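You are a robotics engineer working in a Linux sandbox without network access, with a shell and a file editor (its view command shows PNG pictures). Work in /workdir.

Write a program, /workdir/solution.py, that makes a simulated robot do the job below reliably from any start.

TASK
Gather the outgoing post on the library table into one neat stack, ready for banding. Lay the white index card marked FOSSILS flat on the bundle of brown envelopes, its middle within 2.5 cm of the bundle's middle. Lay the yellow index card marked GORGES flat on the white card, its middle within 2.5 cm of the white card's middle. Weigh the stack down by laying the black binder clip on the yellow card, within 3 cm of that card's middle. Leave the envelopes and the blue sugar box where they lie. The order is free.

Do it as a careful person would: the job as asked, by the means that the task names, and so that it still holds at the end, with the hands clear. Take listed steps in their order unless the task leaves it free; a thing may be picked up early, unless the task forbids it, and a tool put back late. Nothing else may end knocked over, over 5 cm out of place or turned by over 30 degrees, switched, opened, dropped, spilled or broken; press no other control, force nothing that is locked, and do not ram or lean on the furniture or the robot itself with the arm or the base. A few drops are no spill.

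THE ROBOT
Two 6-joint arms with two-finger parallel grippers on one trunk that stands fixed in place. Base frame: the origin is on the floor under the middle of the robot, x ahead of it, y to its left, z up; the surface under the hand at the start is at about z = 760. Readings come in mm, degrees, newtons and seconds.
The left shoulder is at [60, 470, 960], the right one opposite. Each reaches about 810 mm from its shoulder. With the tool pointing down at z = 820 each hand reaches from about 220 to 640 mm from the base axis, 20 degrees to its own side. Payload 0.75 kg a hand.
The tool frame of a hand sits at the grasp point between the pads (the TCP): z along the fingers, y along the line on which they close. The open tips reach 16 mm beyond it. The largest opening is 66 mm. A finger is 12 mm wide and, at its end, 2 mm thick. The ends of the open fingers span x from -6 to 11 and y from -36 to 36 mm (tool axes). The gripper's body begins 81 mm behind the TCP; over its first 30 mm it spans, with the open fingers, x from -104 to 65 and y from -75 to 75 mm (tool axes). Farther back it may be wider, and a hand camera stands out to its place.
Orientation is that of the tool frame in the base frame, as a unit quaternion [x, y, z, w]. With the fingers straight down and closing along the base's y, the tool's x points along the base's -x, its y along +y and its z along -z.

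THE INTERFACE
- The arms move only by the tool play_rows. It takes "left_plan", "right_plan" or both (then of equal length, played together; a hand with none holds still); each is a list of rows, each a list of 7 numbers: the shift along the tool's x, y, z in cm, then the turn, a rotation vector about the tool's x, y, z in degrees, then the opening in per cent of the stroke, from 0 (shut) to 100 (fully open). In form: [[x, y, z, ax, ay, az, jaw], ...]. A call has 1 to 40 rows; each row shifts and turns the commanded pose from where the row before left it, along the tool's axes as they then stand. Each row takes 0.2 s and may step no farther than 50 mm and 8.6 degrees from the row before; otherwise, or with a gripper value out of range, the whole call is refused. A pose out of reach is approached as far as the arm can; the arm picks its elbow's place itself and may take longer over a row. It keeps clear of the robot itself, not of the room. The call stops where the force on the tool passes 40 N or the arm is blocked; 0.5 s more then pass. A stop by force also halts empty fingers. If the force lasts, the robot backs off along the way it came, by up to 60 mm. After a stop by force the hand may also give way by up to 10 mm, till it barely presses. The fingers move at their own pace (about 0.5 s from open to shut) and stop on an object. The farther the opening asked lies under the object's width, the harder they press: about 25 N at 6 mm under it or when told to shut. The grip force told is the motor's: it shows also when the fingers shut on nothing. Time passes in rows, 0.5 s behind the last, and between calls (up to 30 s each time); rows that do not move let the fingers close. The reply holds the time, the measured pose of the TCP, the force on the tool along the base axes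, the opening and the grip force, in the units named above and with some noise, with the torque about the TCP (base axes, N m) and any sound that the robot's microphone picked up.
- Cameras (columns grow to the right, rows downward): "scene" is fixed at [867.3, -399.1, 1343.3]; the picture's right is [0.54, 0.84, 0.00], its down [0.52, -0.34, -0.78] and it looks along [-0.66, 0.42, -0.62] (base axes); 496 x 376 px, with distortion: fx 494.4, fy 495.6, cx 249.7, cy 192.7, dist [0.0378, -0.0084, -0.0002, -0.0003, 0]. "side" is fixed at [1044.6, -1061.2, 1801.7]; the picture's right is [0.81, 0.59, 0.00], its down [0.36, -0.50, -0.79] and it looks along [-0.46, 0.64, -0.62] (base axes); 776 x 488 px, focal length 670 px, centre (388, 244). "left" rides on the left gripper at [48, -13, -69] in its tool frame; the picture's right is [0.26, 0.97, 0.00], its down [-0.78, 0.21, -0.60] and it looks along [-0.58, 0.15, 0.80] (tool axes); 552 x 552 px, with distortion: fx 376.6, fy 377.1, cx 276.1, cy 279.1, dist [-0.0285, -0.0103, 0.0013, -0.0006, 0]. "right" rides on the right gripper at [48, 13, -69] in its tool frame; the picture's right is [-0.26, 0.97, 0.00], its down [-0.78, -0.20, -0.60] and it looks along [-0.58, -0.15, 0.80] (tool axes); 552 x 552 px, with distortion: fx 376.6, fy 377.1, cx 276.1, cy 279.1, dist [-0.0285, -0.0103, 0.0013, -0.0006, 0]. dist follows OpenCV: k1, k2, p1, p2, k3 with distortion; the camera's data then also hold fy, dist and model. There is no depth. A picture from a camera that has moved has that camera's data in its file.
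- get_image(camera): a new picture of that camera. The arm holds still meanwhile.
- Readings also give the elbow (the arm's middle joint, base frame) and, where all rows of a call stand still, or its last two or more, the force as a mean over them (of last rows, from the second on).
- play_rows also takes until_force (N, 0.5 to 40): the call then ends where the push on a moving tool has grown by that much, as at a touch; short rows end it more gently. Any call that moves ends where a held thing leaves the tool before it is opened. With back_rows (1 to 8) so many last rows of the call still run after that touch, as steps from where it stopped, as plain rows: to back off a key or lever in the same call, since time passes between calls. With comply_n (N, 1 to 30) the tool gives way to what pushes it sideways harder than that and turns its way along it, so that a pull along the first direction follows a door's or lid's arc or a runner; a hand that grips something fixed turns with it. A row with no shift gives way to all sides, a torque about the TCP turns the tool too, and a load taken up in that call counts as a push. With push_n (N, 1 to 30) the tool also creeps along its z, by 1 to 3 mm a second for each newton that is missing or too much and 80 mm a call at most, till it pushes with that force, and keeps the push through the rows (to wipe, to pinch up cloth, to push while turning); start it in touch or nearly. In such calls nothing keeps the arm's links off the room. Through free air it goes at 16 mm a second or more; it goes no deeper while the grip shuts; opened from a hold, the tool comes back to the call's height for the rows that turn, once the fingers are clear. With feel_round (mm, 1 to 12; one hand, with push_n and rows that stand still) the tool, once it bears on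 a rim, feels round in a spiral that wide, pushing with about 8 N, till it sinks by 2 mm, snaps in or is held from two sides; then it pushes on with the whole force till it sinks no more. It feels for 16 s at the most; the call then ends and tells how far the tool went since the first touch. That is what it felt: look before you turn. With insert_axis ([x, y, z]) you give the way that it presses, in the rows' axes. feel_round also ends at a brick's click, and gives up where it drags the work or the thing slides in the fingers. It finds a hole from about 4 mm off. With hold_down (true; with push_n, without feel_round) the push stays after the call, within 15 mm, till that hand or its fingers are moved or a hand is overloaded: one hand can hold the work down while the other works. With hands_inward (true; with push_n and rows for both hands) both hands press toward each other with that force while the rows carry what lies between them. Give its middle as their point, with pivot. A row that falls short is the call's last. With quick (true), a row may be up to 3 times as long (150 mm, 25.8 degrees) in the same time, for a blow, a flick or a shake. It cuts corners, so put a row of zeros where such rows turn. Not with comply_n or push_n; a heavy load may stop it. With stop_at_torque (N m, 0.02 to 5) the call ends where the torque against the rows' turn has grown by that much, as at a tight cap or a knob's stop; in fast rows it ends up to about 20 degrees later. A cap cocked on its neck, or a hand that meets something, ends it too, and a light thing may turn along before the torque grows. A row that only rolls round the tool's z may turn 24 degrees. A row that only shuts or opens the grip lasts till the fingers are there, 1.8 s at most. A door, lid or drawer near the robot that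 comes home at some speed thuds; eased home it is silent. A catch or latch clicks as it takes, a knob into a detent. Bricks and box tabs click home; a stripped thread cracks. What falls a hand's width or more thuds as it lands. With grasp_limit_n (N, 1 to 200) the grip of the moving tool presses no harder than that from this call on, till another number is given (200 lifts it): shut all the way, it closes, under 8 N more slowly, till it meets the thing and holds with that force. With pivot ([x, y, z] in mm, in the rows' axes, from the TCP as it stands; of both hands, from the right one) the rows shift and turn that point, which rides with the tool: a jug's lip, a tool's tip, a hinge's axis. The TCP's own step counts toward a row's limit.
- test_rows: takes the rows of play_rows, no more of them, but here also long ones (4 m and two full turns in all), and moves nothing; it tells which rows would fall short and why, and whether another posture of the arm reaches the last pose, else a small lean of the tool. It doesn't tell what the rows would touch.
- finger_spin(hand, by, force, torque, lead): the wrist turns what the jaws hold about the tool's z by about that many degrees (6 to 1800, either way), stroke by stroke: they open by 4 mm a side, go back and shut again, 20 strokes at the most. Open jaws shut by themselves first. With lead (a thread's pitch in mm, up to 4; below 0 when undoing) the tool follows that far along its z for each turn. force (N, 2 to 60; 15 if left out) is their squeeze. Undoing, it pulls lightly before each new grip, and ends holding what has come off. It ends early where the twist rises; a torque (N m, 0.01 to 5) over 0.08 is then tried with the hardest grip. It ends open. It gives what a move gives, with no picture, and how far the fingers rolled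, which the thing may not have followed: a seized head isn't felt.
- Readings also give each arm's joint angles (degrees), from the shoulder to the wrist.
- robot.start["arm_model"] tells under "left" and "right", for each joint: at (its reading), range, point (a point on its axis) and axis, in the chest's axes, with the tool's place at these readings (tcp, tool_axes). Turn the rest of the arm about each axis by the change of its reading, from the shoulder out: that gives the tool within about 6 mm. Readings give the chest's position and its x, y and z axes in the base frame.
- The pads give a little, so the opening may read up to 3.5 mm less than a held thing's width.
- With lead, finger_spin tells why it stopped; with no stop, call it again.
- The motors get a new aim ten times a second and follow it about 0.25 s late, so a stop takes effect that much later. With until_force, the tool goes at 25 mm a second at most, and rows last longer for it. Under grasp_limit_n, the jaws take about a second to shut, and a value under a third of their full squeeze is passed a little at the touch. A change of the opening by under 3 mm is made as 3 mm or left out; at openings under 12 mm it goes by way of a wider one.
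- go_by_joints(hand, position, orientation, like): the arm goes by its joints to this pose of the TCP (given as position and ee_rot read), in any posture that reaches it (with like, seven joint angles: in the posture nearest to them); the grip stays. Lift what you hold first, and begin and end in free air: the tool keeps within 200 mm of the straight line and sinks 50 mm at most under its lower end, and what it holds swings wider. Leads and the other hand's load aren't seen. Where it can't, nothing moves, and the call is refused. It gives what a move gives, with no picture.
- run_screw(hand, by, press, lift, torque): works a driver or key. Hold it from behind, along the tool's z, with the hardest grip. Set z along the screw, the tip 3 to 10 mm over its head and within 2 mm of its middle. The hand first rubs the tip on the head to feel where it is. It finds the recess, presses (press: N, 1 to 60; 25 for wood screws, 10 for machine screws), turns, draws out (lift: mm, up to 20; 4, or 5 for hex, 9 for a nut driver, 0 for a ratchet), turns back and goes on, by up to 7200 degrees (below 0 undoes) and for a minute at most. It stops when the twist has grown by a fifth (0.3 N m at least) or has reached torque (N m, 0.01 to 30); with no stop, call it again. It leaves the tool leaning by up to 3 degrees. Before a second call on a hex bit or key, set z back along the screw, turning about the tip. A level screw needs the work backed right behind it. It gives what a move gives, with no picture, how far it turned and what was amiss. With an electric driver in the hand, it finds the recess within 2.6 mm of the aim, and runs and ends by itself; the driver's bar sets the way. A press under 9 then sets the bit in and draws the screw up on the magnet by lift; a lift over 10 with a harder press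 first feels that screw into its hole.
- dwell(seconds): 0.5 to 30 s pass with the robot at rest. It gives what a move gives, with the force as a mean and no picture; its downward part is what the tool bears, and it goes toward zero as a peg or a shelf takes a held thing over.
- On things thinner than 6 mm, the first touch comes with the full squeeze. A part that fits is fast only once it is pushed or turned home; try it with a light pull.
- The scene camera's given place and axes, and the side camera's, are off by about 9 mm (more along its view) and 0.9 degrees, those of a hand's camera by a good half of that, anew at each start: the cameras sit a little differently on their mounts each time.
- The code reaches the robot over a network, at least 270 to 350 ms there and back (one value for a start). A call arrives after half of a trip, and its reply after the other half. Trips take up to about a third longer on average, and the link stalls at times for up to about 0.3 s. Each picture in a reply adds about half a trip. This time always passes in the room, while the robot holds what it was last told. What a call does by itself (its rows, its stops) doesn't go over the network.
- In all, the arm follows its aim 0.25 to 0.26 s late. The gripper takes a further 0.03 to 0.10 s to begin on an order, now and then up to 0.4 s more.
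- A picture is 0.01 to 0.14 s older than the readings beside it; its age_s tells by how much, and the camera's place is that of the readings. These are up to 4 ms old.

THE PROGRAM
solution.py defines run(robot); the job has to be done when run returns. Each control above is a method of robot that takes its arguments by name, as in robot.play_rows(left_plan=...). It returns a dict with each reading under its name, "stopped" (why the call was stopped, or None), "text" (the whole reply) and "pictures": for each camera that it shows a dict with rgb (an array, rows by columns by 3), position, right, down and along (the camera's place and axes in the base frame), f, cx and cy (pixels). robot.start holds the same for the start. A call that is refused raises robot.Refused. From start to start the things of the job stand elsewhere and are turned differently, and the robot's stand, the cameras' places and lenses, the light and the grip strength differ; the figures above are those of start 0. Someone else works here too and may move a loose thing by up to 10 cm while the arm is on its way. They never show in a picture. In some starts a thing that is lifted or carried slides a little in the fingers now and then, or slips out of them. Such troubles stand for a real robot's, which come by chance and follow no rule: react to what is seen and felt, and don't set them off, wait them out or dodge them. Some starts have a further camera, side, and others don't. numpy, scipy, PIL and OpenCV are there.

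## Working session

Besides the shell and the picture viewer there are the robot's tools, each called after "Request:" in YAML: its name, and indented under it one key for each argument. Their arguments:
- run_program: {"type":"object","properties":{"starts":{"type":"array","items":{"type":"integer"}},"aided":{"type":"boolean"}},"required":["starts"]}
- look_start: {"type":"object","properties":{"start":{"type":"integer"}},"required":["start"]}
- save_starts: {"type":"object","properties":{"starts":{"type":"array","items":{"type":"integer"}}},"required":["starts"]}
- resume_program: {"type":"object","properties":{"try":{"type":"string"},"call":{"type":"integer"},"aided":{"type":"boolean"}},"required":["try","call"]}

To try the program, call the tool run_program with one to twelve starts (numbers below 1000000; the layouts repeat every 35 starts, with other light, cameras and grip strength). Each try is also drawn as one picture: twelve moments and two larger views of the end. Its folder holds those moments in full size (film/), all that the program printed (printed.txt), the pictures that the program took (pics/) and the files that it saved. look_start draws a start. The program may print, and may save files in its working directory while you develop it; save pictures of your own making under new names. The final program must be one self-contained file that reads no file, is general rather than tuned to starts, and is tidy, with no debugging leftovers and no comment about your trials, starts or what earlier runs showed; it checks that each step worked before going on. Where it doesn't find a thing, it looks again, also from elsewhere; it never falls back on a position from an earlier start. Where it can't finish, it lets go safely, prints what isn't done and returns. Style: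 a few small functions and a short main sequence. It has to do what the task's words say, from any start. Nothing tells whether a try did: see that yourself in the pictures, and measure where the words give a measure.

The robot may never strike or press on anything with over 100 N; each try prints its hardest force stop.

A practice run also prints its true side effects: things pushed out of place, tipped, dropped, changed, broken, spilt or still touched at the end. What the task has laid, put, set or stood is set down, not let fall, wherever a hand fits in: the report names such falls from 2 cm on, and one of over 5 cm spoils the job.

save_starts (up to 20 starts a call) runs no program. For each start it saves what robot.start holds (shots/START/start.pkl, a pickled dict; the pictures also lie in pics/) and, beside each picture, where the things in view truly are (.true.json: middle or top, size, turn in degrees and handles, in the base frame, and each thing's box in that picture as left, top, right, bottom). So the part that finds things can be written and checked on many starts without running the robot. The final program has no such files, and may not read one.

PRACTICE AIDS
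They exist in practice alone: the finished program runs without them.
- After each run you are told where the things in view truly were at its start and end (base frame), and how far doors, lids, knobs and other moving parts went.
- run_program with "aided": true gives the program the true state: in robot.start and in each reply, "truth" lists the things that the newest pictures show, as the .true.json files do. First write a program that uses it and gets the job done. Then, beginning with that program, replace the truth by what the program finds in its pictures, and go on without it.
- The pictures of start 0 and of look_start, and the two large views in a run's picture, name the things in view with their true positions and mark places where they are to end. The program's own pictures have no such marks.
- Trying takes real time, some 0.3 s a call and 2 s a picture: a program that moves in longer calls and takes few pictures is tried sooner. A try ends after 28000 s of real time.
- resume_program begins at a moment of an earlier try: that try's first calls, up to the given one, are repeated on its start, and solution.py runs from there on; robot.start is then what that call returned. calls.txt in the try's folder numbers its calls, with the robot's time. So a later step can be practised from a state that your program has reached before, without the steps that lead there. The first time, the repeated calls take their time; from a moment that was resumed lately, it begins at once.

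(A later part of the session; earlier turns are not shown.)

View /workdir/runs/014_start6/film.png

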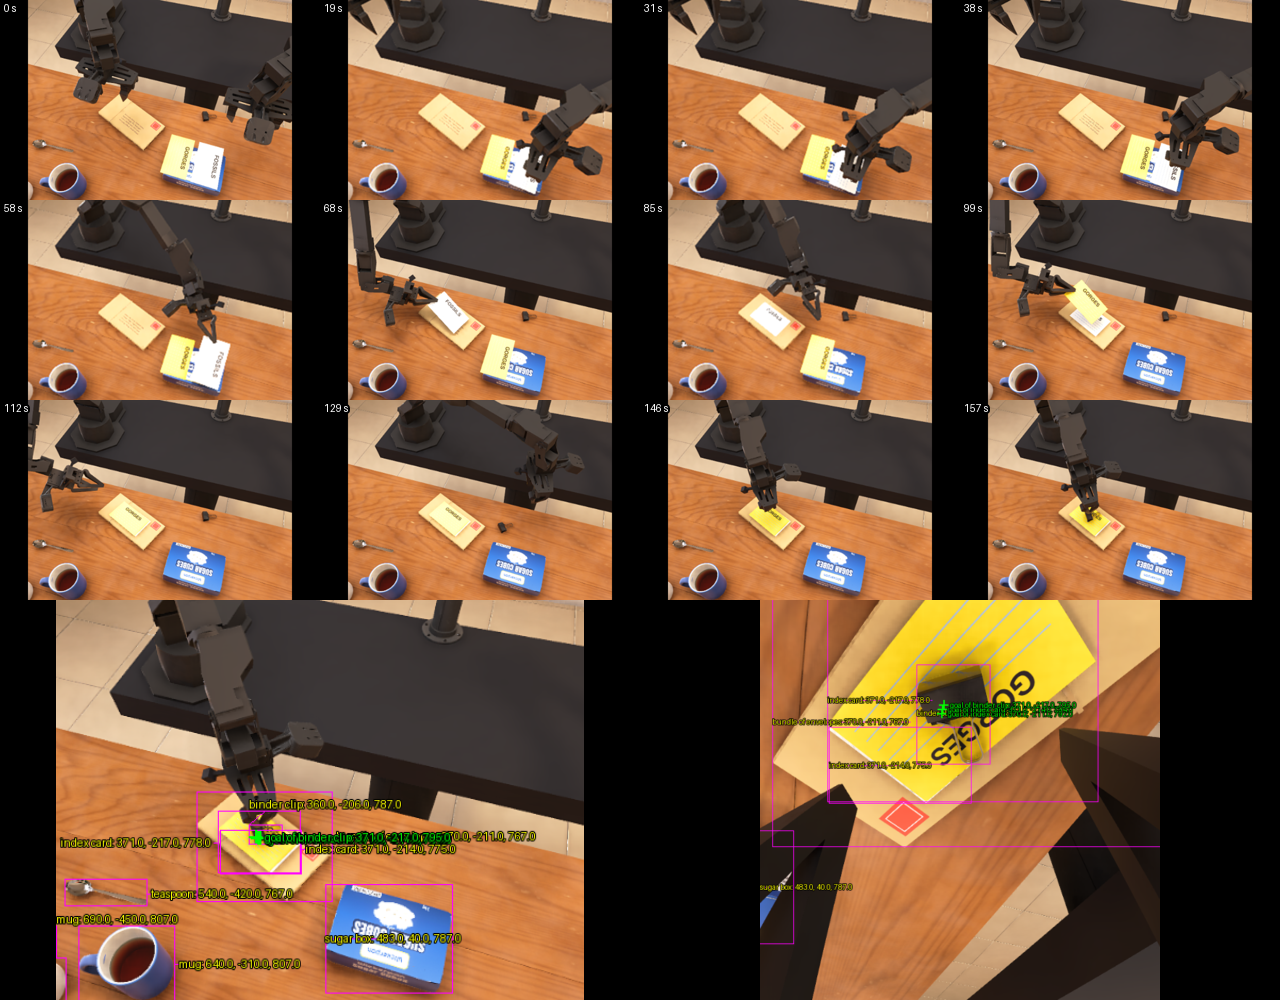

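```bash
cd /workdir/dev && cat mk.sh && cat p1.py
```

```text
cd /workdir/dev; cat p1.py p2.py p3.py > main.py; if [ "$1" = final ]; then cp main.py ../solution.py; else cat main.py dbg.py > ../solution.py; fi; wc -l main.py
"""Stacks two index cards and a binder clip on a bundle of envelopes.

Lengths are in mm, angles in degrees, poses are 4 x 4 matrices. A thing's frame
lies in the middle of its top face, with x along its length.
"""
from contextlib import suppress
from itertools import product

import cv2
import numpy as np
from numpy.linalg import inv, norm, solve
from scipy import ndimage
from scipy.spatial.transform import Rotation

TABLE = 760
HANDS = ('right', 'left')
CARDS = ('white', 'yellow')
SIZE = {'white': (127, 76, 0), 'yellow': (127, 76, 0), 'bundle': (222, 112, 0),
        'box': (112, 170, 54), 'clip': (32, 19, 17)}
HEIGHT = {'white': 1.5, 'yellow': 1.5, 'bundle': 14, 'box': 54, 'clip': 17}
LABEL = {'white': 'the white card', 'yellow': 'the yellow card', 'bundle': 'the bundle', 'clip': 'the clip'}
EDGE_NOISE = {'box': 8, 'clip': 5}
FINGERTIP = np.array([[12.9, 42.5, -4.3], [9.15, 33, 15.7], [-1.25, 33, 15.7], [-7.7, 34.6, -4.3]])


# ---------------------------------------------------------------- geometry

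def pose(x=0, y=0, z=0, rx=0, ry=0, rz=0):
    """The pose with this position and rotation vector."""
    T = np.eye(4)
    T[:3, :3] = cv2.Rodrigues(np.radians([rx, ry, rz]))[0]
    T[:3, 3] = x, y, z
    return T


def parts(T):
    """The position and rotation vector of a pose."""
    return np.r_[T[:3, 3], Rotation.from_matrix(T[:3, :3]).as_rotvec(degrees=True)]


def apply(T, points):
    return np.asarray(points, float) @ T[:3, :3].T + T[:3, 3]


def corners(name):
    length, width, height = SIZE[name]
    return np.array(list(product((-length / 2, length / 2), (-width / 2, width / 2), (-height, 0.0))))


def jacobian(function, x):
    value = function(x)
    return np.array([(function(x + 0.01 * axis) - value) / 0.01 for axis in np.eye(len(x))]).T


def side(hand):
    return 1 if hand == 'right' else -1


TOOL_AHEAD = pose(ry=90)


def forward(q, hand):
    """The tool's pose at the six joint angles q. The left arm mirrors the right one."""
    mirror = np.diag([1, side(hand), 1, 1])
    return (mirror @ pose(60, -470, 960, rz=q[0]) @ pose(ry=q[1] - 78.69) @ pose(305.9, ry=q[2] - 11.31)
            @ pose(300, rx=q[3]) @ pose(ry=q[4]) @ pose(200, rx=q[5]) @ TOOL_AHEAD @ mirror)


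def inverse(T, hand, bend):
    """Joint angles for a tool pose, the wrist bent to the side 'bend'; NaN where out of reach."""
    mirror = np.diag([1, side(hand), 1, 1])
    T = mirror @ T @ mirror
    wrist = T[:3, 3] - 200 * T[:3, 2] - [60, -470, 960]
    reach, upper, lower = norm(wrist), 305.9, 300
    if not 10 < reach < upper + lower:
        return np.full(6, np.nan)
    turn = np.degrees(np.arctan2(wrist[1], wrist[0]))
    rise = np.degrees(np.arcsin(wrist[2] / reach))
    up = rise + np.degrees(np.arccos((upper ** 2 + reach ** 2 - lower ** 2) / (2 * upper * reach)))
    down = rise - np.degrees(np.arccos((lower ** 2 + reach ** 2 - upper ** 2) / (2 * lower * reach)))
    W = inv(pose(rz=turn) @ pose(ry=-down)) @ T @ inv(TOOL_AHEAD)
    wrist_angles = np.degrees([np.arctan2(bend * W[1, 0], -bend * W[2, 0]), bend * np.arccos(np.clip(W[0, 0], -1, 1)),
                               np.arctan2(bend * W[0, 1], bend * W[0, 2])])
    return np.r_[turn, 78.69 - up, 11.31 + up - down, wrist_angles]


# ---------------------------------------------------------------- pictures

class View:
    """A picture, with a map for each thing: 1 its colour, 0 something that may cover it, -1 elsewhere."""

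    def __init__(self, picture):
        self.rgb, self.seen = picture['rgb'].astype(np.float32), {}
        self.focal = np.array([picture['f'], picture.get('fy', picture['f'])])
        self.centre = np.array([picture['cx'], picture['cy']])
        self.dist = picture.get('dist', np.zeros(5))
        r, g, b = cv2.GaussianBlur(self.rgb, (0, 0), 0.7).transpose(2, 0, 1)
        wood = np.median(np.r_[r[(r > 1.8 * b) & (r > 1.4 * g) & (r > 50)], 120])
        bright = np.maximum(r, np.maximum(g, b)) + 1
        colourful = 1 - np.minimum(r, np.minimum(g, b)) / bright
        hue = (g - b) / np.maximum(r - b, 8)
        white = (colourful < 0.2) & (bright > 140)
        yellow = (hue > 0.74) & (colourful > 0.18) & (g > 110) & (r > 0.85 * g)
        brown = (hue > 0.5) & (hue < 0.74) & (colourful > 0.3) & (colourful < 0.65) & (bright > 70)
        pale = r - b < 0.3 * wood
        blue = ndimage.binary_opening((b > r) & (b > g) & ~white)
        blue = ndimage.binary_dilation(blue, iterations=10, mask=pale & ~white)
        dark = pale & (bright < 0.8 * wood) & (b < np.maximum(1.25 * r, r + 12)) & ~white
        blobs = ndimage.label(ndimage.binary_opening(dark, iterations=2, border_value=1))[0]
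        arm = np.isin(blobs, np.r_[blobs[[0, -1]].ravel(), blobs[:, [0, -1]].ravel()]) & (blobs > 0)
        cover = ndimage.binary_dilation(arm, iterations=2)
        masks = {'white': (white, cover | yellow), 'yellow': (yellow, cover), 'fingers': (dark, False),
                 'bundle': (brown, cover | white | yellow), 'clip': (dark & ~cover, cover | pale),
                 'box': (blue, pale | white | yellow)}
        self.maps = {name: np.where(own, 1, np.where(hidden, 0, -1)).astype(np.float32)
                     for name, (own, hidden) in masks.items()}

    def project(self, points):
        """Pixels of points that are given in the camera's frame."""
        x, y = np.moveaxis(points[..., :2] / np.maximum(points[..., 2:], 1), -1, 0)
        k1, k2, p1, p2, _ = self.dist
        r = np.minimum(x * x + y * y, 2)
        gain = 1 + k1 * r + k2 * r * r
        bent = [x * gain + 2 * p1 * x * y + p2 * (r + 2 * x * x), y * gain + 2 * p2 * x * y + p1 * (r + 2 * y * y)]
        return np.clip(np.stack(bent, -1) * self.focal + self.centre, -1e4, 1e4)

    def sample(self, image, pixels):
        return cv2.remap(image, pixels.astype(np.float32), None, cv2.INTER_LINEAR)

    def search(self, name, guess, radius):
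        """Slides and turns a thing's silhouette in the plane of the guess; gives the best score and pose."""
        cell = np.sqrt(SIZE[name][0] * SIZE[name][1]) / 24 + 0.5
        half = int(0.75 * max(SIZE[name]) / cell) + 8
        steps = cell * np.arange(-int(radius / cell) - half, int(radius / cell) + half + 1)
        x, y = np.meshgrid(steps, steps)
        evidence = self.sample(self.maps[name], self.project(apply(guess, np.dstack([x, y, 0 * x]))))
        distance = np.hypot(x, y) / radius
        penalty = np.where(distance > 1, 9, 0.05 * distance)
        eye = inv(guess)[:3, 3]
        best = -np.inf, guess
        for yaw in range(-90, 90, 5):
            points = apply(pose(rz=yaw), corners(name))
            shadow = (points[:, :2] - points[:, 2:] * eye[:2] / max(eye[2], 0.3 * norm(eye))) / cell + half
            inside = np.zeros((2 * half + 1,) * 2, np.float32)
            cv2.fillConvexPoly(inside, cv2.convexHull(np.int32(16 * shadow)), 1, shift=4)
            ring = cv2.dilate(inside, np.ones((7, 7))) - inside
            score = cv2.filter2D(evidence, -1, inside / inside.sum() - ring / ring.sum()) - penalty - abs(yaw) / 4000
            at = np.unravel_index(score.argmax(), score.shape)
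            if score[at] > best[0]:
                best = score[at], guess @ pose(x[at], y[at], rz=yaw)
        return best

    def outline(self, name, T):
        """Points along the silhouette of a thing at pose T, and its direction at each."""
        points, directions = [], []
        for body in (FINGERTIP, FINGERTIP * [1, -1, 1]) if name == 'fingers' else (corners(name),):
            hull = body[cv2.convexHull(np.float32(self.project(apply(T, body))), returnPoints=False).ravel()]
            for a, b in zip(hull, np.roll(hull, -1, 0)):
                points.append(np.linspace(a, b, 24)[2:-2])
                directions.append(np.tile((b - a) / norm(b - a), (20, 1)))
        return np.vstack(points), np.vstack(directions)

    def edges(self, name, T, reach):
        """Outline points that have an edge within reach (pixels), with that edge's place and normal."""
        points, directions = self.outline(name, T)
        pixels = self.project(apply(T, points))
        normals = (self.project(apply(T, points + directions)) - pixels)[:, ::-1] * [1, -1]
        normals /= norm(normals, axis=1, keepdims=True) + 1e-9
        offsets = np.arange(-reach - 6, reach + 6.1, 0.5)
        rays = pixels[:, None] + offsets[:, None] * normals[:, None]
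        drop = ndimage.correlate1d(self.sample(self.maps[name], rays), np.r_[[0.1] * 10, 0, [-0.1] * 10])
        at = (drop - 0.004 * abs(offsets))[:, 12:-12].argmax(1) + 12
        each = np.arange(len(at))
        colours = self.sample(self.rgb, rays)[each[:, None], at[:, None] + np.arange(-7, 8)]
        outside = colours[:, -3:].mean(1, keepdims=True)
        contrast = colours[:, :3].mean(1, keepdims=True) - outside
        share = np.clip(((colours - outside) * contrast).sum(2) / ((contrast ** 2).sum(2) + 1e-6), 0, 1)
        pixels += (offsets[at] + (share.sum(1) - 7.5) / 2)[:, None] * normals
        found = drop[each, at] > 1.25
        return points[found], pixels[found], normals[found], len(points)

    def align(self, name, T, spread):
        """Fits a pose to the edges. Gives it, the matched share of the outline, and the weighted edge errors."""
        x = np.zeros(6)
        for reach in (40, 24, 12, 6, 3)[2 if name in ('clip', 'box') else 0:]:
            points, pixels, normals, count = self.edges(name, T @ pose(*x), reach)

            def errors(x):
                return ((self.project(apply(T @ pose(*x), points)) - pixels) * normals).sum(1)

            for _ in range(5):
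                scale = max(reach / 6, 1)
                weights = 1 / np.hypot(errors(x), scale) / EDGE_NOISE.get(name, 2)
                J, e = jacobian(errors, x) * weights[:, None], errors(x) * weights
                x = x - solve(J.T @ J + inv(spread), J.T @ e + solve(spread, x))
        good = abs(errors(x)) < 2
        return T @ pose(*x), good.sum() / count, lambda T2: (errors(parts(inv(T) @ T2)) * weights)[good]


# ---------------------------------------------------------------- world model

JOINT_ERROR = 1.5, 0.8, 0.9, 4, 2, 1
POSTURE_ERROR = 1.5, 1.5, 1.5, 0.4, 0.4, 0.4
LYING = 40, 40, 0.5, 0.2, 0.2, 20
HELD = 8, 8, 1, 1.5, 1.5, 6


class World:
    """A Kalman filter over the poses of the things, the cameras and the arms' reading errors."""

    def __init__(self, robot):
        self.robot, self.reading = robot, robot.start
        self.frames, self.slots, self.x, self.P = {}, {}, np.zeros(0), np.zeros((0, 0))
        pictures = robot.start['pictures']
        self.fixed = [camera for camera in pictures if camera not in HANDS]
        self.cameras, self.lost = self.fixed + list(HANDS), {}
        self.views = {camera: View(picture) for camera, picture in pictures.items()}
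        for hand in HANDS:
            self.put(hand + ' joints', None, JOINT_ERROR)
            self.put(hand + ' tool', None, (2, 2, 2, 1, 1, 1))
            self.put(hand + ' posture', None, POSTURE_ERROR)
        for camera, picture in pictures.items():
            T = pose(*picture['position'])
            T[:3, :3] = Rotation.from_matrix(np.c_[picture['right'], picture['down'], picture['along']]).as_matrix()
            if camera in HANDS:
                self.put(camera, inv(self.read(camera)) @ T, (4, 4, 6, 0.4, 0.4, 0.4), camera)
            else:
                self.put(camera, T, (8, 8, 15, 0.9, 0.9, 0.9))
        self.look(HANDS, ['fingers'])

    def put(self, name, T, sigma, hand=None):
        """Starts an estimate afresh: at pose T in the base frame, or in the frame of the hand that bears it."""
        if name not in self.slots:
            self.slots[name] = slice(len(self.x), len(self.x) + 6)
            self.x, self.P = np.pad(self.x, (0, 6)), np.pad(self.P, (0, 6))
        self.frames[name] = T, hand
        self.fade(name, 0, sigma)

    def fade(self, name, keep, sigma):
        slot = self.slots[name]
        self.x[slot] *= keep
        self.P[slot] *= keep
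        self.P[:, slot] *= keep
        self.P[slot, slot] += (1 - keep ** 2) * np.diag(np.square(sigma))

    def joints(self, hand):
        return np.delete(self.reading[hand + '_joint angles'], 2)

    def read(self, hand):
        turn = Rotation.from_quat(self.reading[hand + '_ee_rot']).as_rotvec(degrees=True)
        return pose(*self.reading[hand + '_position'], *turn)

    def tool_error(self, hand, x):
        return pose(*(x[self.slots[hand + ' tool']] + x[self.slots[hand + ' posture']]))

    def tool(self, hand, x=None):
        """Where the tool truly is."""
        x, q = self.x if x is None else x, self.joints(hand)
        shift = forward(q + x[self.slots[hand + ' joints']], hand) @ inv(forward(q, hand))
        return shift @ self.read(hand) @ self.tool_error(hand, x)

    def joints_for(self, T, hand, bend):
        """The joint readings at which the tool truly is at T."""
        return inverse(T @ inv(self.tool_error(hand, self.x)), hand, bend) - self.x[self.slots[hand + ' joints']]

    def where(self, name, x=None):
        x = self.x if x is None else x
        T, hand = self.frames[name]
        T = T @ pose(*x[self.slots[name]])
        return self.tool(hand, x) @ T if hand else T

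    def covers(self, base, point):
        return base in self.frames and all(abs(apply(inv(self.where(base)), point)[:2]) < np.array(SIZE[base][:2]) / 2)

    def floor(self, point):
        """The height of what lies under a point: the box, the bundle or the table."""
        return TABLE + max([0] + [HEIGHT[base] for base in ('box', 'bundle') if self.covers(base, point)])

    def rests(self, name, T):
        """Whether a thing at pose T would be borne by what is under it."""
        return name in ('box', 'bundle') or abs(T[2, 3] - HEIGHT[name] - self.floor(T[:3, 3])) < 7

    def lies(self, name, base):
        """Whether a thing rests on top of another."""
        return (name in self.frames and not self.frames[name][1] and self.covers(base, self.where(name)[:3, 3])
                and -3 < self.where(name)[2, 3] - self.where(base)[2, 3] < 25)

    def relative(self, camera, name, x):
        thing = self.tool(camera, x) if name == 'fingers' else self.where(name, x)
        return inv(self.where(camera, x)) @ thing

    def fused(self, camera, name, errors):
        """The state and covariance after a measurement, and how surprising that was."""
        x = self.x
        for _ in range(2):
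            H = jacobian(lambda x: errors(self.relative(camera, name, x)), x)
            miss = errors(self.relative(camera, name, x)) + H @ (self.x - x)
            S = H @ self.P @ H.T + np.eye(len(miss))
            gain = solve(S, H @ self.P).T
            x = self.x - gain @ miss
        return x, self.P - gain @ S @ gain.T, miss @ solve(S, miss)

    def doubt(self, name, shift=np.eye(4)):
        """Allows that a thing has slid since it was last seen."""
        T, hand = self.frames[name]
        T = T @ pose(*self.x[self.slots[name]])
        for rider in [rider for rider in (*CARDS, 'clip') if name in ('box', 'bundle') and self.lies(rider, name)]:
            self.put(rider, T @ shift @ inv(T) @ self.where(rider), LYING)
        self.put(name, T @ shift, HELD if hand else LYING, hand)

    def lose(self, name):
        self.lost[name] = self.where(name)[:3, 3]
        del self.frames[name]

    def view(self, camera):
        if camera not in self.views:
            self.views[camera] = View(self.robot.get_image(camera=camera)['pictures'][camera])
        return self.views[camera]

    def observe(self, camera, name):
        """Looks for a thing near where it was. Gives the share of its outline that was seen."""
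        view, guess = self.view(camera), self.relative(camera, name, self.x)
        H = jacobian(lambda x: parts(inv(guess) @ self.relative(camera, name, x)), self.x)
        spread = H @ self.P @ H.T + np.diag([100, 100, 1, 0.1, 0.1, 25])
        eye = inv(guess)[:3, 3]
        score, start = view.search(name, guess, 130) if name != 'fingers' else (1, guess)
        if name != 'fingers' and eye[2] < 0.2 * norm(eye) or name != 'box' and score < 0.7:
            return 0
        seen, share, errors = view.align(name, guess if name == 'box' and score < 1.1 else start, spread)
        if share < (0.15 if name == 'box' else 0.25):
            return 0
        x, P, surprise = self.fused(camera, name, errors)
        if surprise - errors(seen) @ errors(seen) > 40 and name != 'fingers':
            if share < 0.6 or score < 1.1 or not (self.frames[name][1] or self.rests(name, self.where(camera) @ seen)):
                return 0
            dx, dy, _, _, _, yaw = parts(inv(guess) @ seen)
            self.doubt(name, pose(dx, dy, rz=yaw))
            x, P, _ = self.fused(camera, name, errors)
        self.x, self.P = x, P
        return share

    def look(self, cameras, names=('bundle', 'yellow', 'white', 'box', 'clip')):
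        """Updates these things from the cameras' pictures. Gives those that were seen."""
        for camera, name in product(cameras, names):
            if (name in self.frames or name == 'fingers') and name not in self.view(camera).seen:
                self.view(camera).seen[name] = self.observe(camera, name)
        return {name for camera, name in product(cameras, names) if self.view(camera).seen.get(name)}

    def whereabouts(self, name):
        """A point, and a radius round it, within which to search for a thing."""
        if name in self.frames or name in self.lost:
            return self.where(name)[:3, 3] if name in self.frames else self.lost[name], 250
        if name == 'clip':
            return apply(facing(self.where('box')), [-130, -50, -54]), 270
        if 'yellow' in self.frames:
            return self.where('yellow')[:3, 3], 200 if name == 'white' else 450
        along, eye = self.where('scene')[:3, 2:].T
        return eye + along * (TABLE - eye[2]) / along[2], 700

    def locate(self, name, centre, radius):
        """Searches all the pictures for a thing that lies flat within a radius; tells whether it was found."""
        known, found = 'box' in self.frames, []
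        floors = [0] if name == 'bundle' else [0, HEIGHT['bundle'], HEIGHT['box']] if known else [HEIGHT['box']]
        for camera, floor in product(self.cameras, floors):
            guess = inv(self.where(camera)) @ pose(*centre[:2], TABLE + floor + HEIGHT[name])
            score, T = self.view(camera).search(name, guess, radius)
            if score > 1.1 and (not known or self.rests(name, self.where(camera) @ T)):
                found.append((score, camera, self.where(camera) @ T))
        if found:
            _, camera, T = max(found, key=lambda candidate: candidate[0])
            self.put(name, T, LYING)
            for view in self.views.values():
                view.seen.pop(name, None)
            if self.look([camera] + self.cameras, [name]):
                return True
            self.lose(name)
        return False

    def guess_box(self):
        """Fits the box, which the cards mostly hide, starting from under them."""
        T = facing(self.where('yellow'))
        T[:3, 3] = (self.where('white') + self.where('yellow'))[:3, 3] / 2
        self.put('box', T @ pose(10, 0, -1.5), (10, 10, 0.5, 0.2, 0.2, 3))
        self.look(self.cameras, ['box'])

    def update(self, reading):
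        """Takes new readings. What was learnt about one posture holds less for another."""
        before = {hand: self.joints(hand) for hand in HANDS}
        self.reading, self.views = reading, {}
        for hand in HANDS:
            self.fade(hand + ' posture', np.exp(-norm(self.joints(hand) - before[hand]) / 60), POSTURE_ERROR)
```

```bash
cd /workdir/dev && cat p2.py
```

```text
# ---------------------------------------------------------------- room and reach

JOINT_RANGE = np.array([[-173, -102, 5, -173, -103, -173], [173, 68, 176, 173, 124, 173]])
JOINT_SPARE = np.array([3, 3, 12, 6, 5, 6])
PAD = pose(4, 0, 15.7)
STROKE = 0.66


def lattice(low, high):
    return np.array(list(product(*(np.linspace(a, b, int((b - a) / 18) + 2) for a, b in zip(low, high)))))


GRIPPER_BODY = np.vstack([lattice((-25, -75, -111), (25, 75, -81)), lattice((-104, -23, -128), (-55, 23, -81)),
                          lattice((40, -30, -111), (65, 30, -65)), lattice((-30, -30, -230), (30, 30, -111))])
FINGER = np.vstack([np.linspace((tip_x, tip_y, 16), (root_x, root_y, -70), 12)
                    for (tip_x, root_x), (tip_y, root_y) in product([(-2, -25), (4, 0), (10, 25)], [(0, 0), (3, 30)])])


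def facing(T):
    """The same rectangle, with its x pointing away from the robot."""
    return T if T[:2, 0] @ (T[:2, 3] - [60, np.clip(T[1, 3], -470, 470)]) > 0 else T @ pose(rz=180)


def obstacles(world, but=None):
    """Blocks to keep off, as (pose of the top's middle, length, width). The table's far side counts as cluttered."""
    blocks = [(pose(z=TABLE - 7), 1e4, 1e4), (pose(z=834), 360, 1150)]
    if 'box' not in world.frames or 'bundle' not in world.frames:
        return blocks + [(pose(z=TABLE + 100), 1e4, 1e4)]
    box = facing(world.where('box'))
    beyond = max(0, (inv(box) @ world.where('bundle'))[0, 3])
    blocks += [(box @ pose(beyond + 1090, 0, 50), 2000, 1e4), (box @ pose(beyond + 1330, 0, 400), 2000, 1e4)]
    things = ['box', 'bundle'] + [name for name in CARDS if name != but and world.lies(name, 'box')]
    return blocks + [(world.where(name), *SIZE[name][:2]) for name in things]


def clearance(blocks, T, jaw, load=()):
    """How far the gripper at pose T, and the points of its load, stay from the blocks."""
    finger = FINGER + [0, jaw * STROKE / 2, 0]
    points = apply(T, np.vstack([GRIPPER_BODY, finger, finger * [1, -1, 1], *load]))
    margin = 10 * (np.arange(len(points)) < len(GRIPPER_BODY))
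    least = np.inf
    for top, length, width in blocks:
        local = apply(inv(top), points)
        outside = np.c_[abs(local[:, :2]) - [length / 2, width / 2], local[:, 2]]
        least = min(least, (norm(np.maximum(outside, 0), axis=1) + np.minimum(outside.max(1), 0) - margin).min())
    return least


def pointing(heading, pitch=0, roll=0):
    """The tool turned to a heading, pitched down from level and rolled."""
    return pose(rz=heading) @ pose(ry=pitch) @ TOOL_AHEAD @ pose(rz=roll)


def up(z, T):
    return pose(z=z) @ T


def apart(A, B):
    return norm(parts(inv(A) @ B))


def between(A, B, mm, degrees):
    step = parts(inv(A) @ B)
    count = int(np.ceil(max(norm(step[:3]) / mm, norm(step[3:]) / degrees, 1)))
    return [A @ pose(*step * k / count) for k in range(1, count + 1)]


# ---------------------------------------------------------------- arms

class Stuck(Exception):
    """A step could not be done."""


class Arm:
    """Moves a tool to true poses. A step is a (pose, jaw) pair."""

    def __init__(self, world, hand):
        self.world, self.hand, self.aim, self.jaw = world, hand, world.read(hand), 100

    def now(self):
        return self.world.tool(self.hand)

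    def gap(self):
        return self.world.reading[self.hand + '_finger_gap']

    def bend(self):
        return np.sign(self.world.joints(self.hand)[4])

    def other(self):
        return next(arm for arm in self.world.arms if arm is not self)

    def can(self, steps, bend, blocks, margin=2, load=()):
        """Whether the arm can go straight through the steps. An empty hand keeps some range in reserve."""
        path = steps[:1] + [(T, jaw) for (A, _), (B, jaw) in zip(steps, steps[1:]) for T in between(A, B, 40, 12)]
        spare, last = JOINT_SPARE * (self.jaw > 0), None
        for T, _ in path[::-1]:
            q = self.world.joints_for(T, self.hand, bend)
            if not (all(JOINT_RANGE[0] + spare < q) and all(q < JOINT_RANGE[1] - spare) and abs(q[4]) > 10 + spare[4]
                    and (last is None or all(abs(q - last) < 45))):
                return False
            last = q
        return all(clearance(blocks, T, jaw, load) > margin for T, jaw in path)

    def lag(self, lag, q, motion):
        """Friction and weight leave each joint behind its aim by an amount that depends on the way it last went."""
        rising = np.minimum(lag, [-0.1, 0.4, -0.1, -0.1, -0.2, -0.1])
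        falling = np.maximum(lag, [0.1, max(1.5 + 0.026 * q[1], 0.6), 0.6, 0.1, 0.3, 0.1])
        return np.where(motion > 0.12, rising, np.where(motion < -0.12, falling, lag))

    def note(self, aim, reply):
        self.world.update(reply)
        self.aim = self.world.read(self.hand) if reply['stopped'] else aim
        if reply['stopped']:
            raise Stuck(reply['stopped'])

    def play(self, rows):
        for first in range(0, len(rows), 40):
            self.note(self.aim, self.world.robot.play_rows(**{self.hand + '_plan': rows[first:first + 40]}))

    def grip(self, jaw):
        self.jaw = jaw
        self.play([[0] * 6 + [jaw]] * 2)

    def move(self, steps, mm=30):
        """Goes straight through the steps, at most mm a row."""
        at, bend, rows = self.now(), self.bend(), []
        turned = inverse(self.world.read(self.hand), self.hand, bend)
        lag = np.nan_to_num(turned - inverse(self.aim, self.hand, bend))
        for goal, jaw in steps:
            path = between(at, goal, mm, 6)
            for at, self.jaw in zip(path, np.linspace(self.jaw, jaw, len(path) + 1)[1:]):
                q = self.world.joints_for(at, self.hand, bend)
                if np.isnan(q).any():
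                    continue
                lag, turned = self.lag(lag, q, q - turned), np.where(abs(q - turned) > 0.12, q, turned)
                for aim in between(self.aim, forward(q - lag, self.hand), 48, 8.4):
                    rows.append([*(parts(inv(self.aim) @ aim) / [10, 10, 10, 1, 1, 1]).tolist(), float(self.jaw)])
                    self.aim = aim
        self.play(rows)

    def reach(self, goal, jaw, mm=10):
        """Goes to a pose in free air and takes out what the joints lag."""
        for _ in range(3):
            self.move([(goal, jaw)], mm)
            if apart(goal, self.now()) < 2.3:
                return
        if apart(goal, self.now()) > 10:
            raise Stuck(f'the {self.hand} hand does not get to its place')

    def travel(self, goal, bend=1):
        """Rises as far as needed, swings the empty hand by the joints to above the goal, and comes down to it."""
        world, blocks, start, routes = self.world, obstacles(self.world), self.now(), []
        for rise, over in sorted(product(range(0, 241, 40), repeat=2), key=sum):
            ends = [world.joints_for(T, self.hand, b) for T, b in ((up(rise, start), self.bend()), (up(over, goal), bend))]
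            if all(all(JOINT_RANGE[0] - 3 < q) and all(q < JOINT_RANGE[1] + 3) for q in ends):
                swing = np.linspace(*ends, 14) + world.x[world.slots[self.hand + ' joints']]
                routes.append((min(clearance(blocks, forward(q, self.hand), self.jaw) for q in swing), rise, over, ends[1]))
                if routes[-1][0] > 28:
                    break
        room, rise, over, q = max(routes, key=lambda route: route[0], default=(0, 0, 0, None))
        if room < 5:
            raise Stuck(f'the {self.hand} arm has no free way')
        if rise:
            self.move([(up(rise, start), self.jaw)])
        aim = forward(q - self.lag(np.zeros(6), q, q - world.joints(self.hand)), self.hand)
        self.note(aim, world.robot.go_by_joints(
            hand=self.hand, position=aim[:3, 3].tolist(), like=np.insert(q, 2, 0).tolist(),
            orientation=Rotation.from_matrix(aim[:3, :3]).as_quat().tolist()))
        if over:
            self.move([(goal, self.jaw)])

    def watch(self, target, spot=None):
        """Turns the hand's camera on the target from a spot; without one, from out of the other arm's way."""
        spot = np.array([300, -400 * side(self.hand), 1080]) if spot is None else spot
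        x, y, z = target - spot
        goal = pose(*spot) @ pointing(np.degrees(np.arctan2(y, x)), np.degrees(np.arctan2(-z, np.hypot(x, y))) + 18)
        if apart(goal, self.now()) > 60:
            self.travel(goal)

    def approach(self, name, steps, bend=1):
        """Comes up to a thing through the first three of steps(), aiming anew by the hand's camera before each."""
        self.other().watch(self.world.where('bundle')[:3, 3])
        self.travel(steps()[0][0], bend)
        planned = self.world.where(name)
        for step in (1, 2):
            if name == 'clip':
                self.world.doubt(name)
            if name not in self.world.look([self.hand]) or apart(planned, self.world.where(name)) > 22:
                raise Stuck(f'{LABEL[name]} is not where it was')
            self.reach(*steps()[step])

    def let_go(self):
        """Lowers what the hand still holds onto whatever is below, opens the hand and draws it back."""
        world = self.world
        for name in [name for name in SIZE if name in world.frames and world.frames[name][1] == self.hand]:
            if self.gap() > 0.8:
                drop = min(point[2] - world.floor(point) for point in apply(world.where(name), corners(name)))
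                self.move([(up(-max(drop, 0), self.now()), 0)], 8)
            self.grip(100)
            world.lose(name)
        if self.now()[2, 3] < TABLE + 130:
            self.move([(up(15, self.now() @ pose(z=-30)), self.jaw), (up(60, self.now() @ pose(z=-45)), 100)], 15)
```

```bash
cd /workdir/dev && cat p3.py
```

```text
# ---------------------------------------------------------------- cards

LAYS = sorted(product(range(-180, 180, 10), (30, 45)), key=lambda lay: abs((lay[0] + 90) % 180 - 90))


def overhang(world, name, aside=0):
    """How far a card's near end juts out over the box."""
    near = apply(inv(facing(world.where('box'))) @ facing(world.where(name)), [-63.5, aside, 0])
    return -near[0] - SIZE['box'][0] / 2


def card_grip(arm, name, skew, aside):
    """The shut tool in a card's frame, holding the near end by its faces, as deep as the overhang allows."""
    flip = side(arm.hand)
    depth = np.clip(overhang(arm.world, name, flip * aside) - skew / 10, 10, 18)
    return pose(depth - 63.5, flip * aside, -0.75) @ pointing(flip * skew, 0, flip * 90) @ inv(PAD)


def under_card(card, grip, rise, tilt, jaw, bank=0):
    """The step at which the lower fingertip props a card up by 'rise' degrees about its far edge."""
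    flip = np.sign(grip[2, 1])
    turn = pose(ry=tilt) @ pose(rx=-flip * bank) @ grip
    turn[:3, 3] = (pose(63.5, ry=rise) @ pose(-63.5) @ grip @ PAD)[:3, 3]
    return card @ turn @ inv(PAD) @ pose(y=flip * jaw * STROKE / 2), jaw


def scoop_steps(arm, name, skew, aside, tilt):
    """Look, get ready, go under the overhang, raise it, shut, lift."""
    card, grip = facing(arm.world.where(name)), card_grip(arm, name, skew, aside)
    bank = max(0, 30 * abs(grip[1, 2]) - 12)
    under = under_card(card, grip, -10, tilt, 100, bank)[0]
    ready = card @ pose(-27, -18 * grip[1, 2], 10) @ inv(card) @ under
    raised = under_card(card, grip, 1, (tilt + 22) / 2, 100, bank / 2)[0]
    shut = under_card(card @ pose(2), grip, 22, 22, 0)[0]
    return [(T, 100) for T in (up(50, ready @ pose(z=-25)), ready, under, raised, shut)] + [(shut, 0), (up(28, shut), 0)]


def lay_steps(base, grip, turn, tilt):
    """Hover, put the far edge down, lower the near end on the opening jaws, draw the finger out, leave."""
    card = base @ pose(z=2, rz=turn)
    steps = [under_card(card @ pose(-tilt / 3), grip, tilt, tilt, 0),
             under_card(card @ pose(-tilt / 4), grip, 0.6 * tilt, tilt, 55),
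             under_card(card @ pose(-tilt / 6), grip, 6.5, max(tilt, 40), 100)]
    out = pose(*-24 * card[:3, 0]) @ steps[-1][0]
    return [(up(65, steps[0][0]), 0), *steps, (out, 100), (up(30, out @ pose(z=-40)), 100)]


def plan_lay(arm, start, bend, grip, base, lays, blocks):
    """The first (turn, tilt) of the lays with which a card can be carried from the start onto its base."""
    load = apply(inv(grip), lattice(*corners('white')[[0, -1]]))
    blocks = blocks + [(up(7 if arm.jaw else 3, arm.world.where('bundle')), *SIZE['bundle'][:2])]
    for lay in lays:
        steps = lay_steps(arm.world.where(base), grip, *lay)
        if arm.can([(start, 0), steps[0]], bend, blocks, 3 if arm.jaw else -3, [load]) and arm.can(steps, bend, blocks):
            return lay
    return None


def plan_card(world, name, base):
    """The arm and the way with which a card can be scooped and then laid most squarely on its base."""
    blocks, scoops = obstacles(world, name), []
    for arm, skew, aside, bend in product(world.arms, range(20, 66, 5), (0, 14), (-1, 1)):
        for tilt in (24, 34, 44):
            if arm.can(scoop_steps(arm, name, skew, aside, tilt), bend, blocks, -4):
                effort = 15 * (arm.hand == 'left') + (skew - 33) ** 2 / 20 + aside / 5 + tilt / 3
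                scoops.append((effort, arm, bend, (skew, aside, tilt)))
                break
    for (_, arm, bend, scoop), askew in sorted(product(scoops, range(-90, 90, 10)), key=lambda o: o[0][0] + abs(o[1])):
        lay = plan_lay(arm, scoop_steps(arm, name, *scoop)[-1][0], bend, card_grip(arm, name, *scoop[:2]), base,
                       product((askew, askew + 180), (30, 45)), blocks)
        if lay:
            return arm, bend, scoop, lay
    raise Stuck(f'no arm can take {LABEL[name]} and lay it')


def take_card(arm, name, bend, scoop):
    arm.approach(name, lambda: scoop_steps(arm, name, *scoop), bend)
    steps, grip = scoop_steps(arm, name, *scoop), card_grip(arm, name, *scoop[:2])
    arm.move(steps[3:6], 14)
    arm.world.put(name, inv(grip), HELD, arm.hand)
    arm.move(steps[6:], 10)
    if arm.gap() < 0.8:
        raise Stuck(f'the fingers missed {LABEL[name]}')


def lay_card(arm, name, base, lay):
    """Carries the held card over its base and comes down in stages, correcting by sight."""
    world, heights = arm.world, []
    for _ in range(8):
        grip, target = inv(world.where(name)) @ arm.now(), world.where(base)
        if not heights:
            heights = [65, 12, 0]
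            lay = plan_lay(arm, arm.now(), arm.bend(), grip, base, [lay] + LAYS, obstacles(world))
            if not lay:
                raise Stuck(f'{LABEL[name]} cannot be laid')
        steps = lay_steps(target, grip, *lay)
        arm.reach(up(heights[0], steps[1][0]), 0, 8 + heights[0] / 4)
        if heights.pop(0) == 0:
            break
        world.doubt(name)
        world.look(world.fixed + [arm.other().hand], dict.fromkeys(['bundle', base, name]))
        if apart(target, world.where(base)) > 20:
            heights = []
    arm.grip(15)
    world.put(name, target @ pose(z=2, rz=lay[0]), LYING)
    arm.move(steps[2:5], 11)
    arm.move([steps[5], (up(40, steps[5][0]), 100)], 15)


def slide_card(world, name, goal):
    """Presses on a card with both fingertips and drags it to the goal."""
    goal = min(goal, goal @ pose(rz=180), key=lambda T: apart(T, world.where(name)))

    def steps(arm, heading, pitch):
        press = pose(z=-4) @ pointing(heading, pitch) @ inv(PAD)
        start, end = world.where(name) @ press, goal @ press
        return [(up(80, start), 70), (up(35, start), 70), (up(12, start), 70), (start, 70), (end, 70), (up(80, end), 70)]

    for pitch, arm, heading in product((90, 75, 60), world.arms, (90, -90, 0, 180, 45, -45, 135, -135)):
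        if arm.can(steps(arm, heading, pitch), 1, obstacles(world, name), -6):
            arm.approach(name, lambda: steps(arm, heading, pitch))
            arm.move(steps(arm, heading, pitch)[3:], 6)
            return world.put(name, goal, LYING)
    raise Stuck(f'no arm can slide {LABEL[name]}')


def move_card(world, name, base):
    """Takes a card one step nearer to its place."""
    if world.lies(name, 'bundle'):
        return slide_card(world, name, up(2, world.where(base)))
    if not world.lies(name, 'box'):
        raise Stuck(f'{LABEL[name]} lies flat on the table, where the fingers cannot get under it')
    box = facing(world.where('box'))
    _, aside, height, _, _, askew = parts(inv(box) @ facing(world.where(name)))
    if overhang(world, name) < 11 or abs(askew) > 20:
        return slide_card(world, name, box @ pose(-16, np.clip(aside, -55, 55), height))
    arm, bend, scoop, lay = plan_card(world, name, base)
    take_card(arm, name, bend, scoop)
    lay_card(arm, name, base, lay)


# ---------------------------------------------------------------- clip

def clip_grip(flip, lean, rock=0):
    """The tool in the clip's frame: across the body's ends, leaning about the closing line and rocked across it."""
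    return pose(z=-12 + abs(rock) / 6, rz=flip) @ pose(ry=rock) @ pose(rx=lean) @ pointing(90, 90) @ inv(PAD)


def pinch_steps(T, jaw):
    return [(T @ pose(z=-75), jaw), (T @ pose(z=-30), jaw), (T, jaw)]


def set_steps(world, spot, grip, turn):
    """Hover, come down to just over the spot, set down, and leave."""
    down = pose(*spot[:2], world.floor(spot) + HEIGHT['clip'] + 1, rz=turn) @ grip
    return [(up(68, down), 0), (up(14, down), 0), (down, 0), (down @ pose(z=-40), 70), (down @ pose(z=-80), 100)]


def plan_set(arm, start, grip, spot, blocks):
    """The least turn with which the clip can be carried from the start and set on the spot."""
    x, y = (start @ inv(grip))[:2, 0]
    for turn in np.degrees(np.arctan2(y, x)) + sorted(range(-165, 180, 15), key=abs):
        if arm.can([(start, 0)] + set_steps(arm.world, spot, grip, turn), 1, blocks, -1):
            return turn
    return None


def plan_clip(world, base):
    """The arm and the plainest grip that bring the clip to its base, or else to a free spot between the arms."""
    blocks, clip, pinches = obstacles(world), world.where('clip'), []
    for arm, flip, lean, rock in product(world.arms, (0, 180), range(-45, 46, 15), (0, -8, 8, -14, 14)):
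        for margin, jaw in product((7, 2), (100, 75, 64)):
            if arm.can(pinch_steps(clip @ clip_grip(flip, lean, rock), jaw), 1, blocks, margin):
                effort = 20 * (arm.hand == 'left') + abs(lean) + 4 * abs(rock) - jaw - 12 * margin
                pinches.append((effort, arm, (flip, lean, rock), jaw))
                break
    relays = [np.array([x, y, 0]) for x, y in product((290, 340), (0, 50, -50))
              if all(world.floor([x + dx, y + dy, 0]) == TABLE for dx, dy in product((-45, 0, 45), repeat=2))]
    for spot, (_, arm, way, jaw) in product([None] + relays, sorted(pinches, key=lambda pinch: pinch[0])):
        goal = world.where(base)[:3, 3] if spot is None else spot
        if plan_set(arm, up(75, clip @ clip_grip(*way)), clip_grip(*way[:2]), goal, blocks) is not None:
            return arm, clip_grip(*way), clip_grip(*way[:2]), jaw, spot
    raise Stuck('no arm can take the clip and set it down')


def move_clip(world, name, base):
    arm, grip, held, jaw, relay = plan_clip(world, base)

    def spot():
        return world.where(base)[:3, 3] if relay is None else relay

    arm.approach(name, lambda: pinch_steps(world.where(name) @ grip, jaw))
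    arm.grip(0)
    world.put(name, inv(held), HELD, arm.hand)
    arm.move([(up(75, arm.now()), 0)], 15)
    if not 26 < arm.gap() < 36:
        raise Stuck('the fingers missed the clip')
    turn = plan_set(arm, arm.now(), held, spot(), obstacles(world))
    if turn is None:
        raise Stuck('the clip cannot be set down')
    arm.move(set_steps(world, spot(), held, turn)[:1], 25)
    world.look(['scene', arm.hand], ['bundle', base])
    steps = set_steps(world, spot(), held, turn)
    arm.reach(*steps[1])
    arm.move(steps[2:3], 5)
    arm.grip(70)
    world.put(name, up(2, steps[2][0] @ inv(held)), LYING)
    arm.move(steps[3:], 15)


# ---------------------------------------------------------------- the job

STACK = ('white', 'bundle', 18, move_card), ('yellow', 'white', 18, move_card), ('clip', 'yellow', 12, move_clip)


def find(world, name):
    """Looks for a thing where it was, then round about, then again with each hand's camera held over the place."""
    centre, radius = world.whereabouts(name)
    for scout in (None, *world.arms):
        with suppress(Stuck, world.robot.Refused):
            if scout:
                scout.other().watch(centre)
                scout.watch(centre, np.array([centre[0] - 40, centre[1] - 140 * side(scout.hand), TABLE + 270]))
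            if name in world.look(world.cameras) or world.locate(name, centre, radius):
                return
    raise Stuck(f'{LABEL[name]} is nowhere to be seen')


def undone(world):
    """The layers of the stack that are not in place."""
    return [(name, base, move) for name, base, within, move in STACK
            if not world.lies(name, base) or norm((world.where(name) - world.where(base))[:2, 3]) > within]


def attempt(world):
    """Works on the lowest layer that is not in place, and looks at the outcome."""
    for name in ('yellow', 'white', 'bundle'):
        if name not in world.frames:
            find(world, name)
    if 'box' not in world.frames:
        world.guess_box()
    name, base, move = undone(world)[0]
    find(world, name)
    if undone(world)[:1] == [(name, base, move)]:
        move(world, name, base)
        find(world, name)


def run(robot):
    world = World(robot)
    world.arms = [Arm(world, hand) for hand in HANDS]
    for _ in range(14):
        try:
            attempt(world)
        except (Stuck, robot.Refused) as trouble:
            print('Trouble:', trouble)
            for arm in world.arms:
                with suppress(Stuck, robot.Refused):
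                    arm.let_go()
        if not undone(world):
            return print('The stack is complete.')
    print('Not in place:', ', '.join(LABEL[name] for name, _, _ in undone(world)))
```

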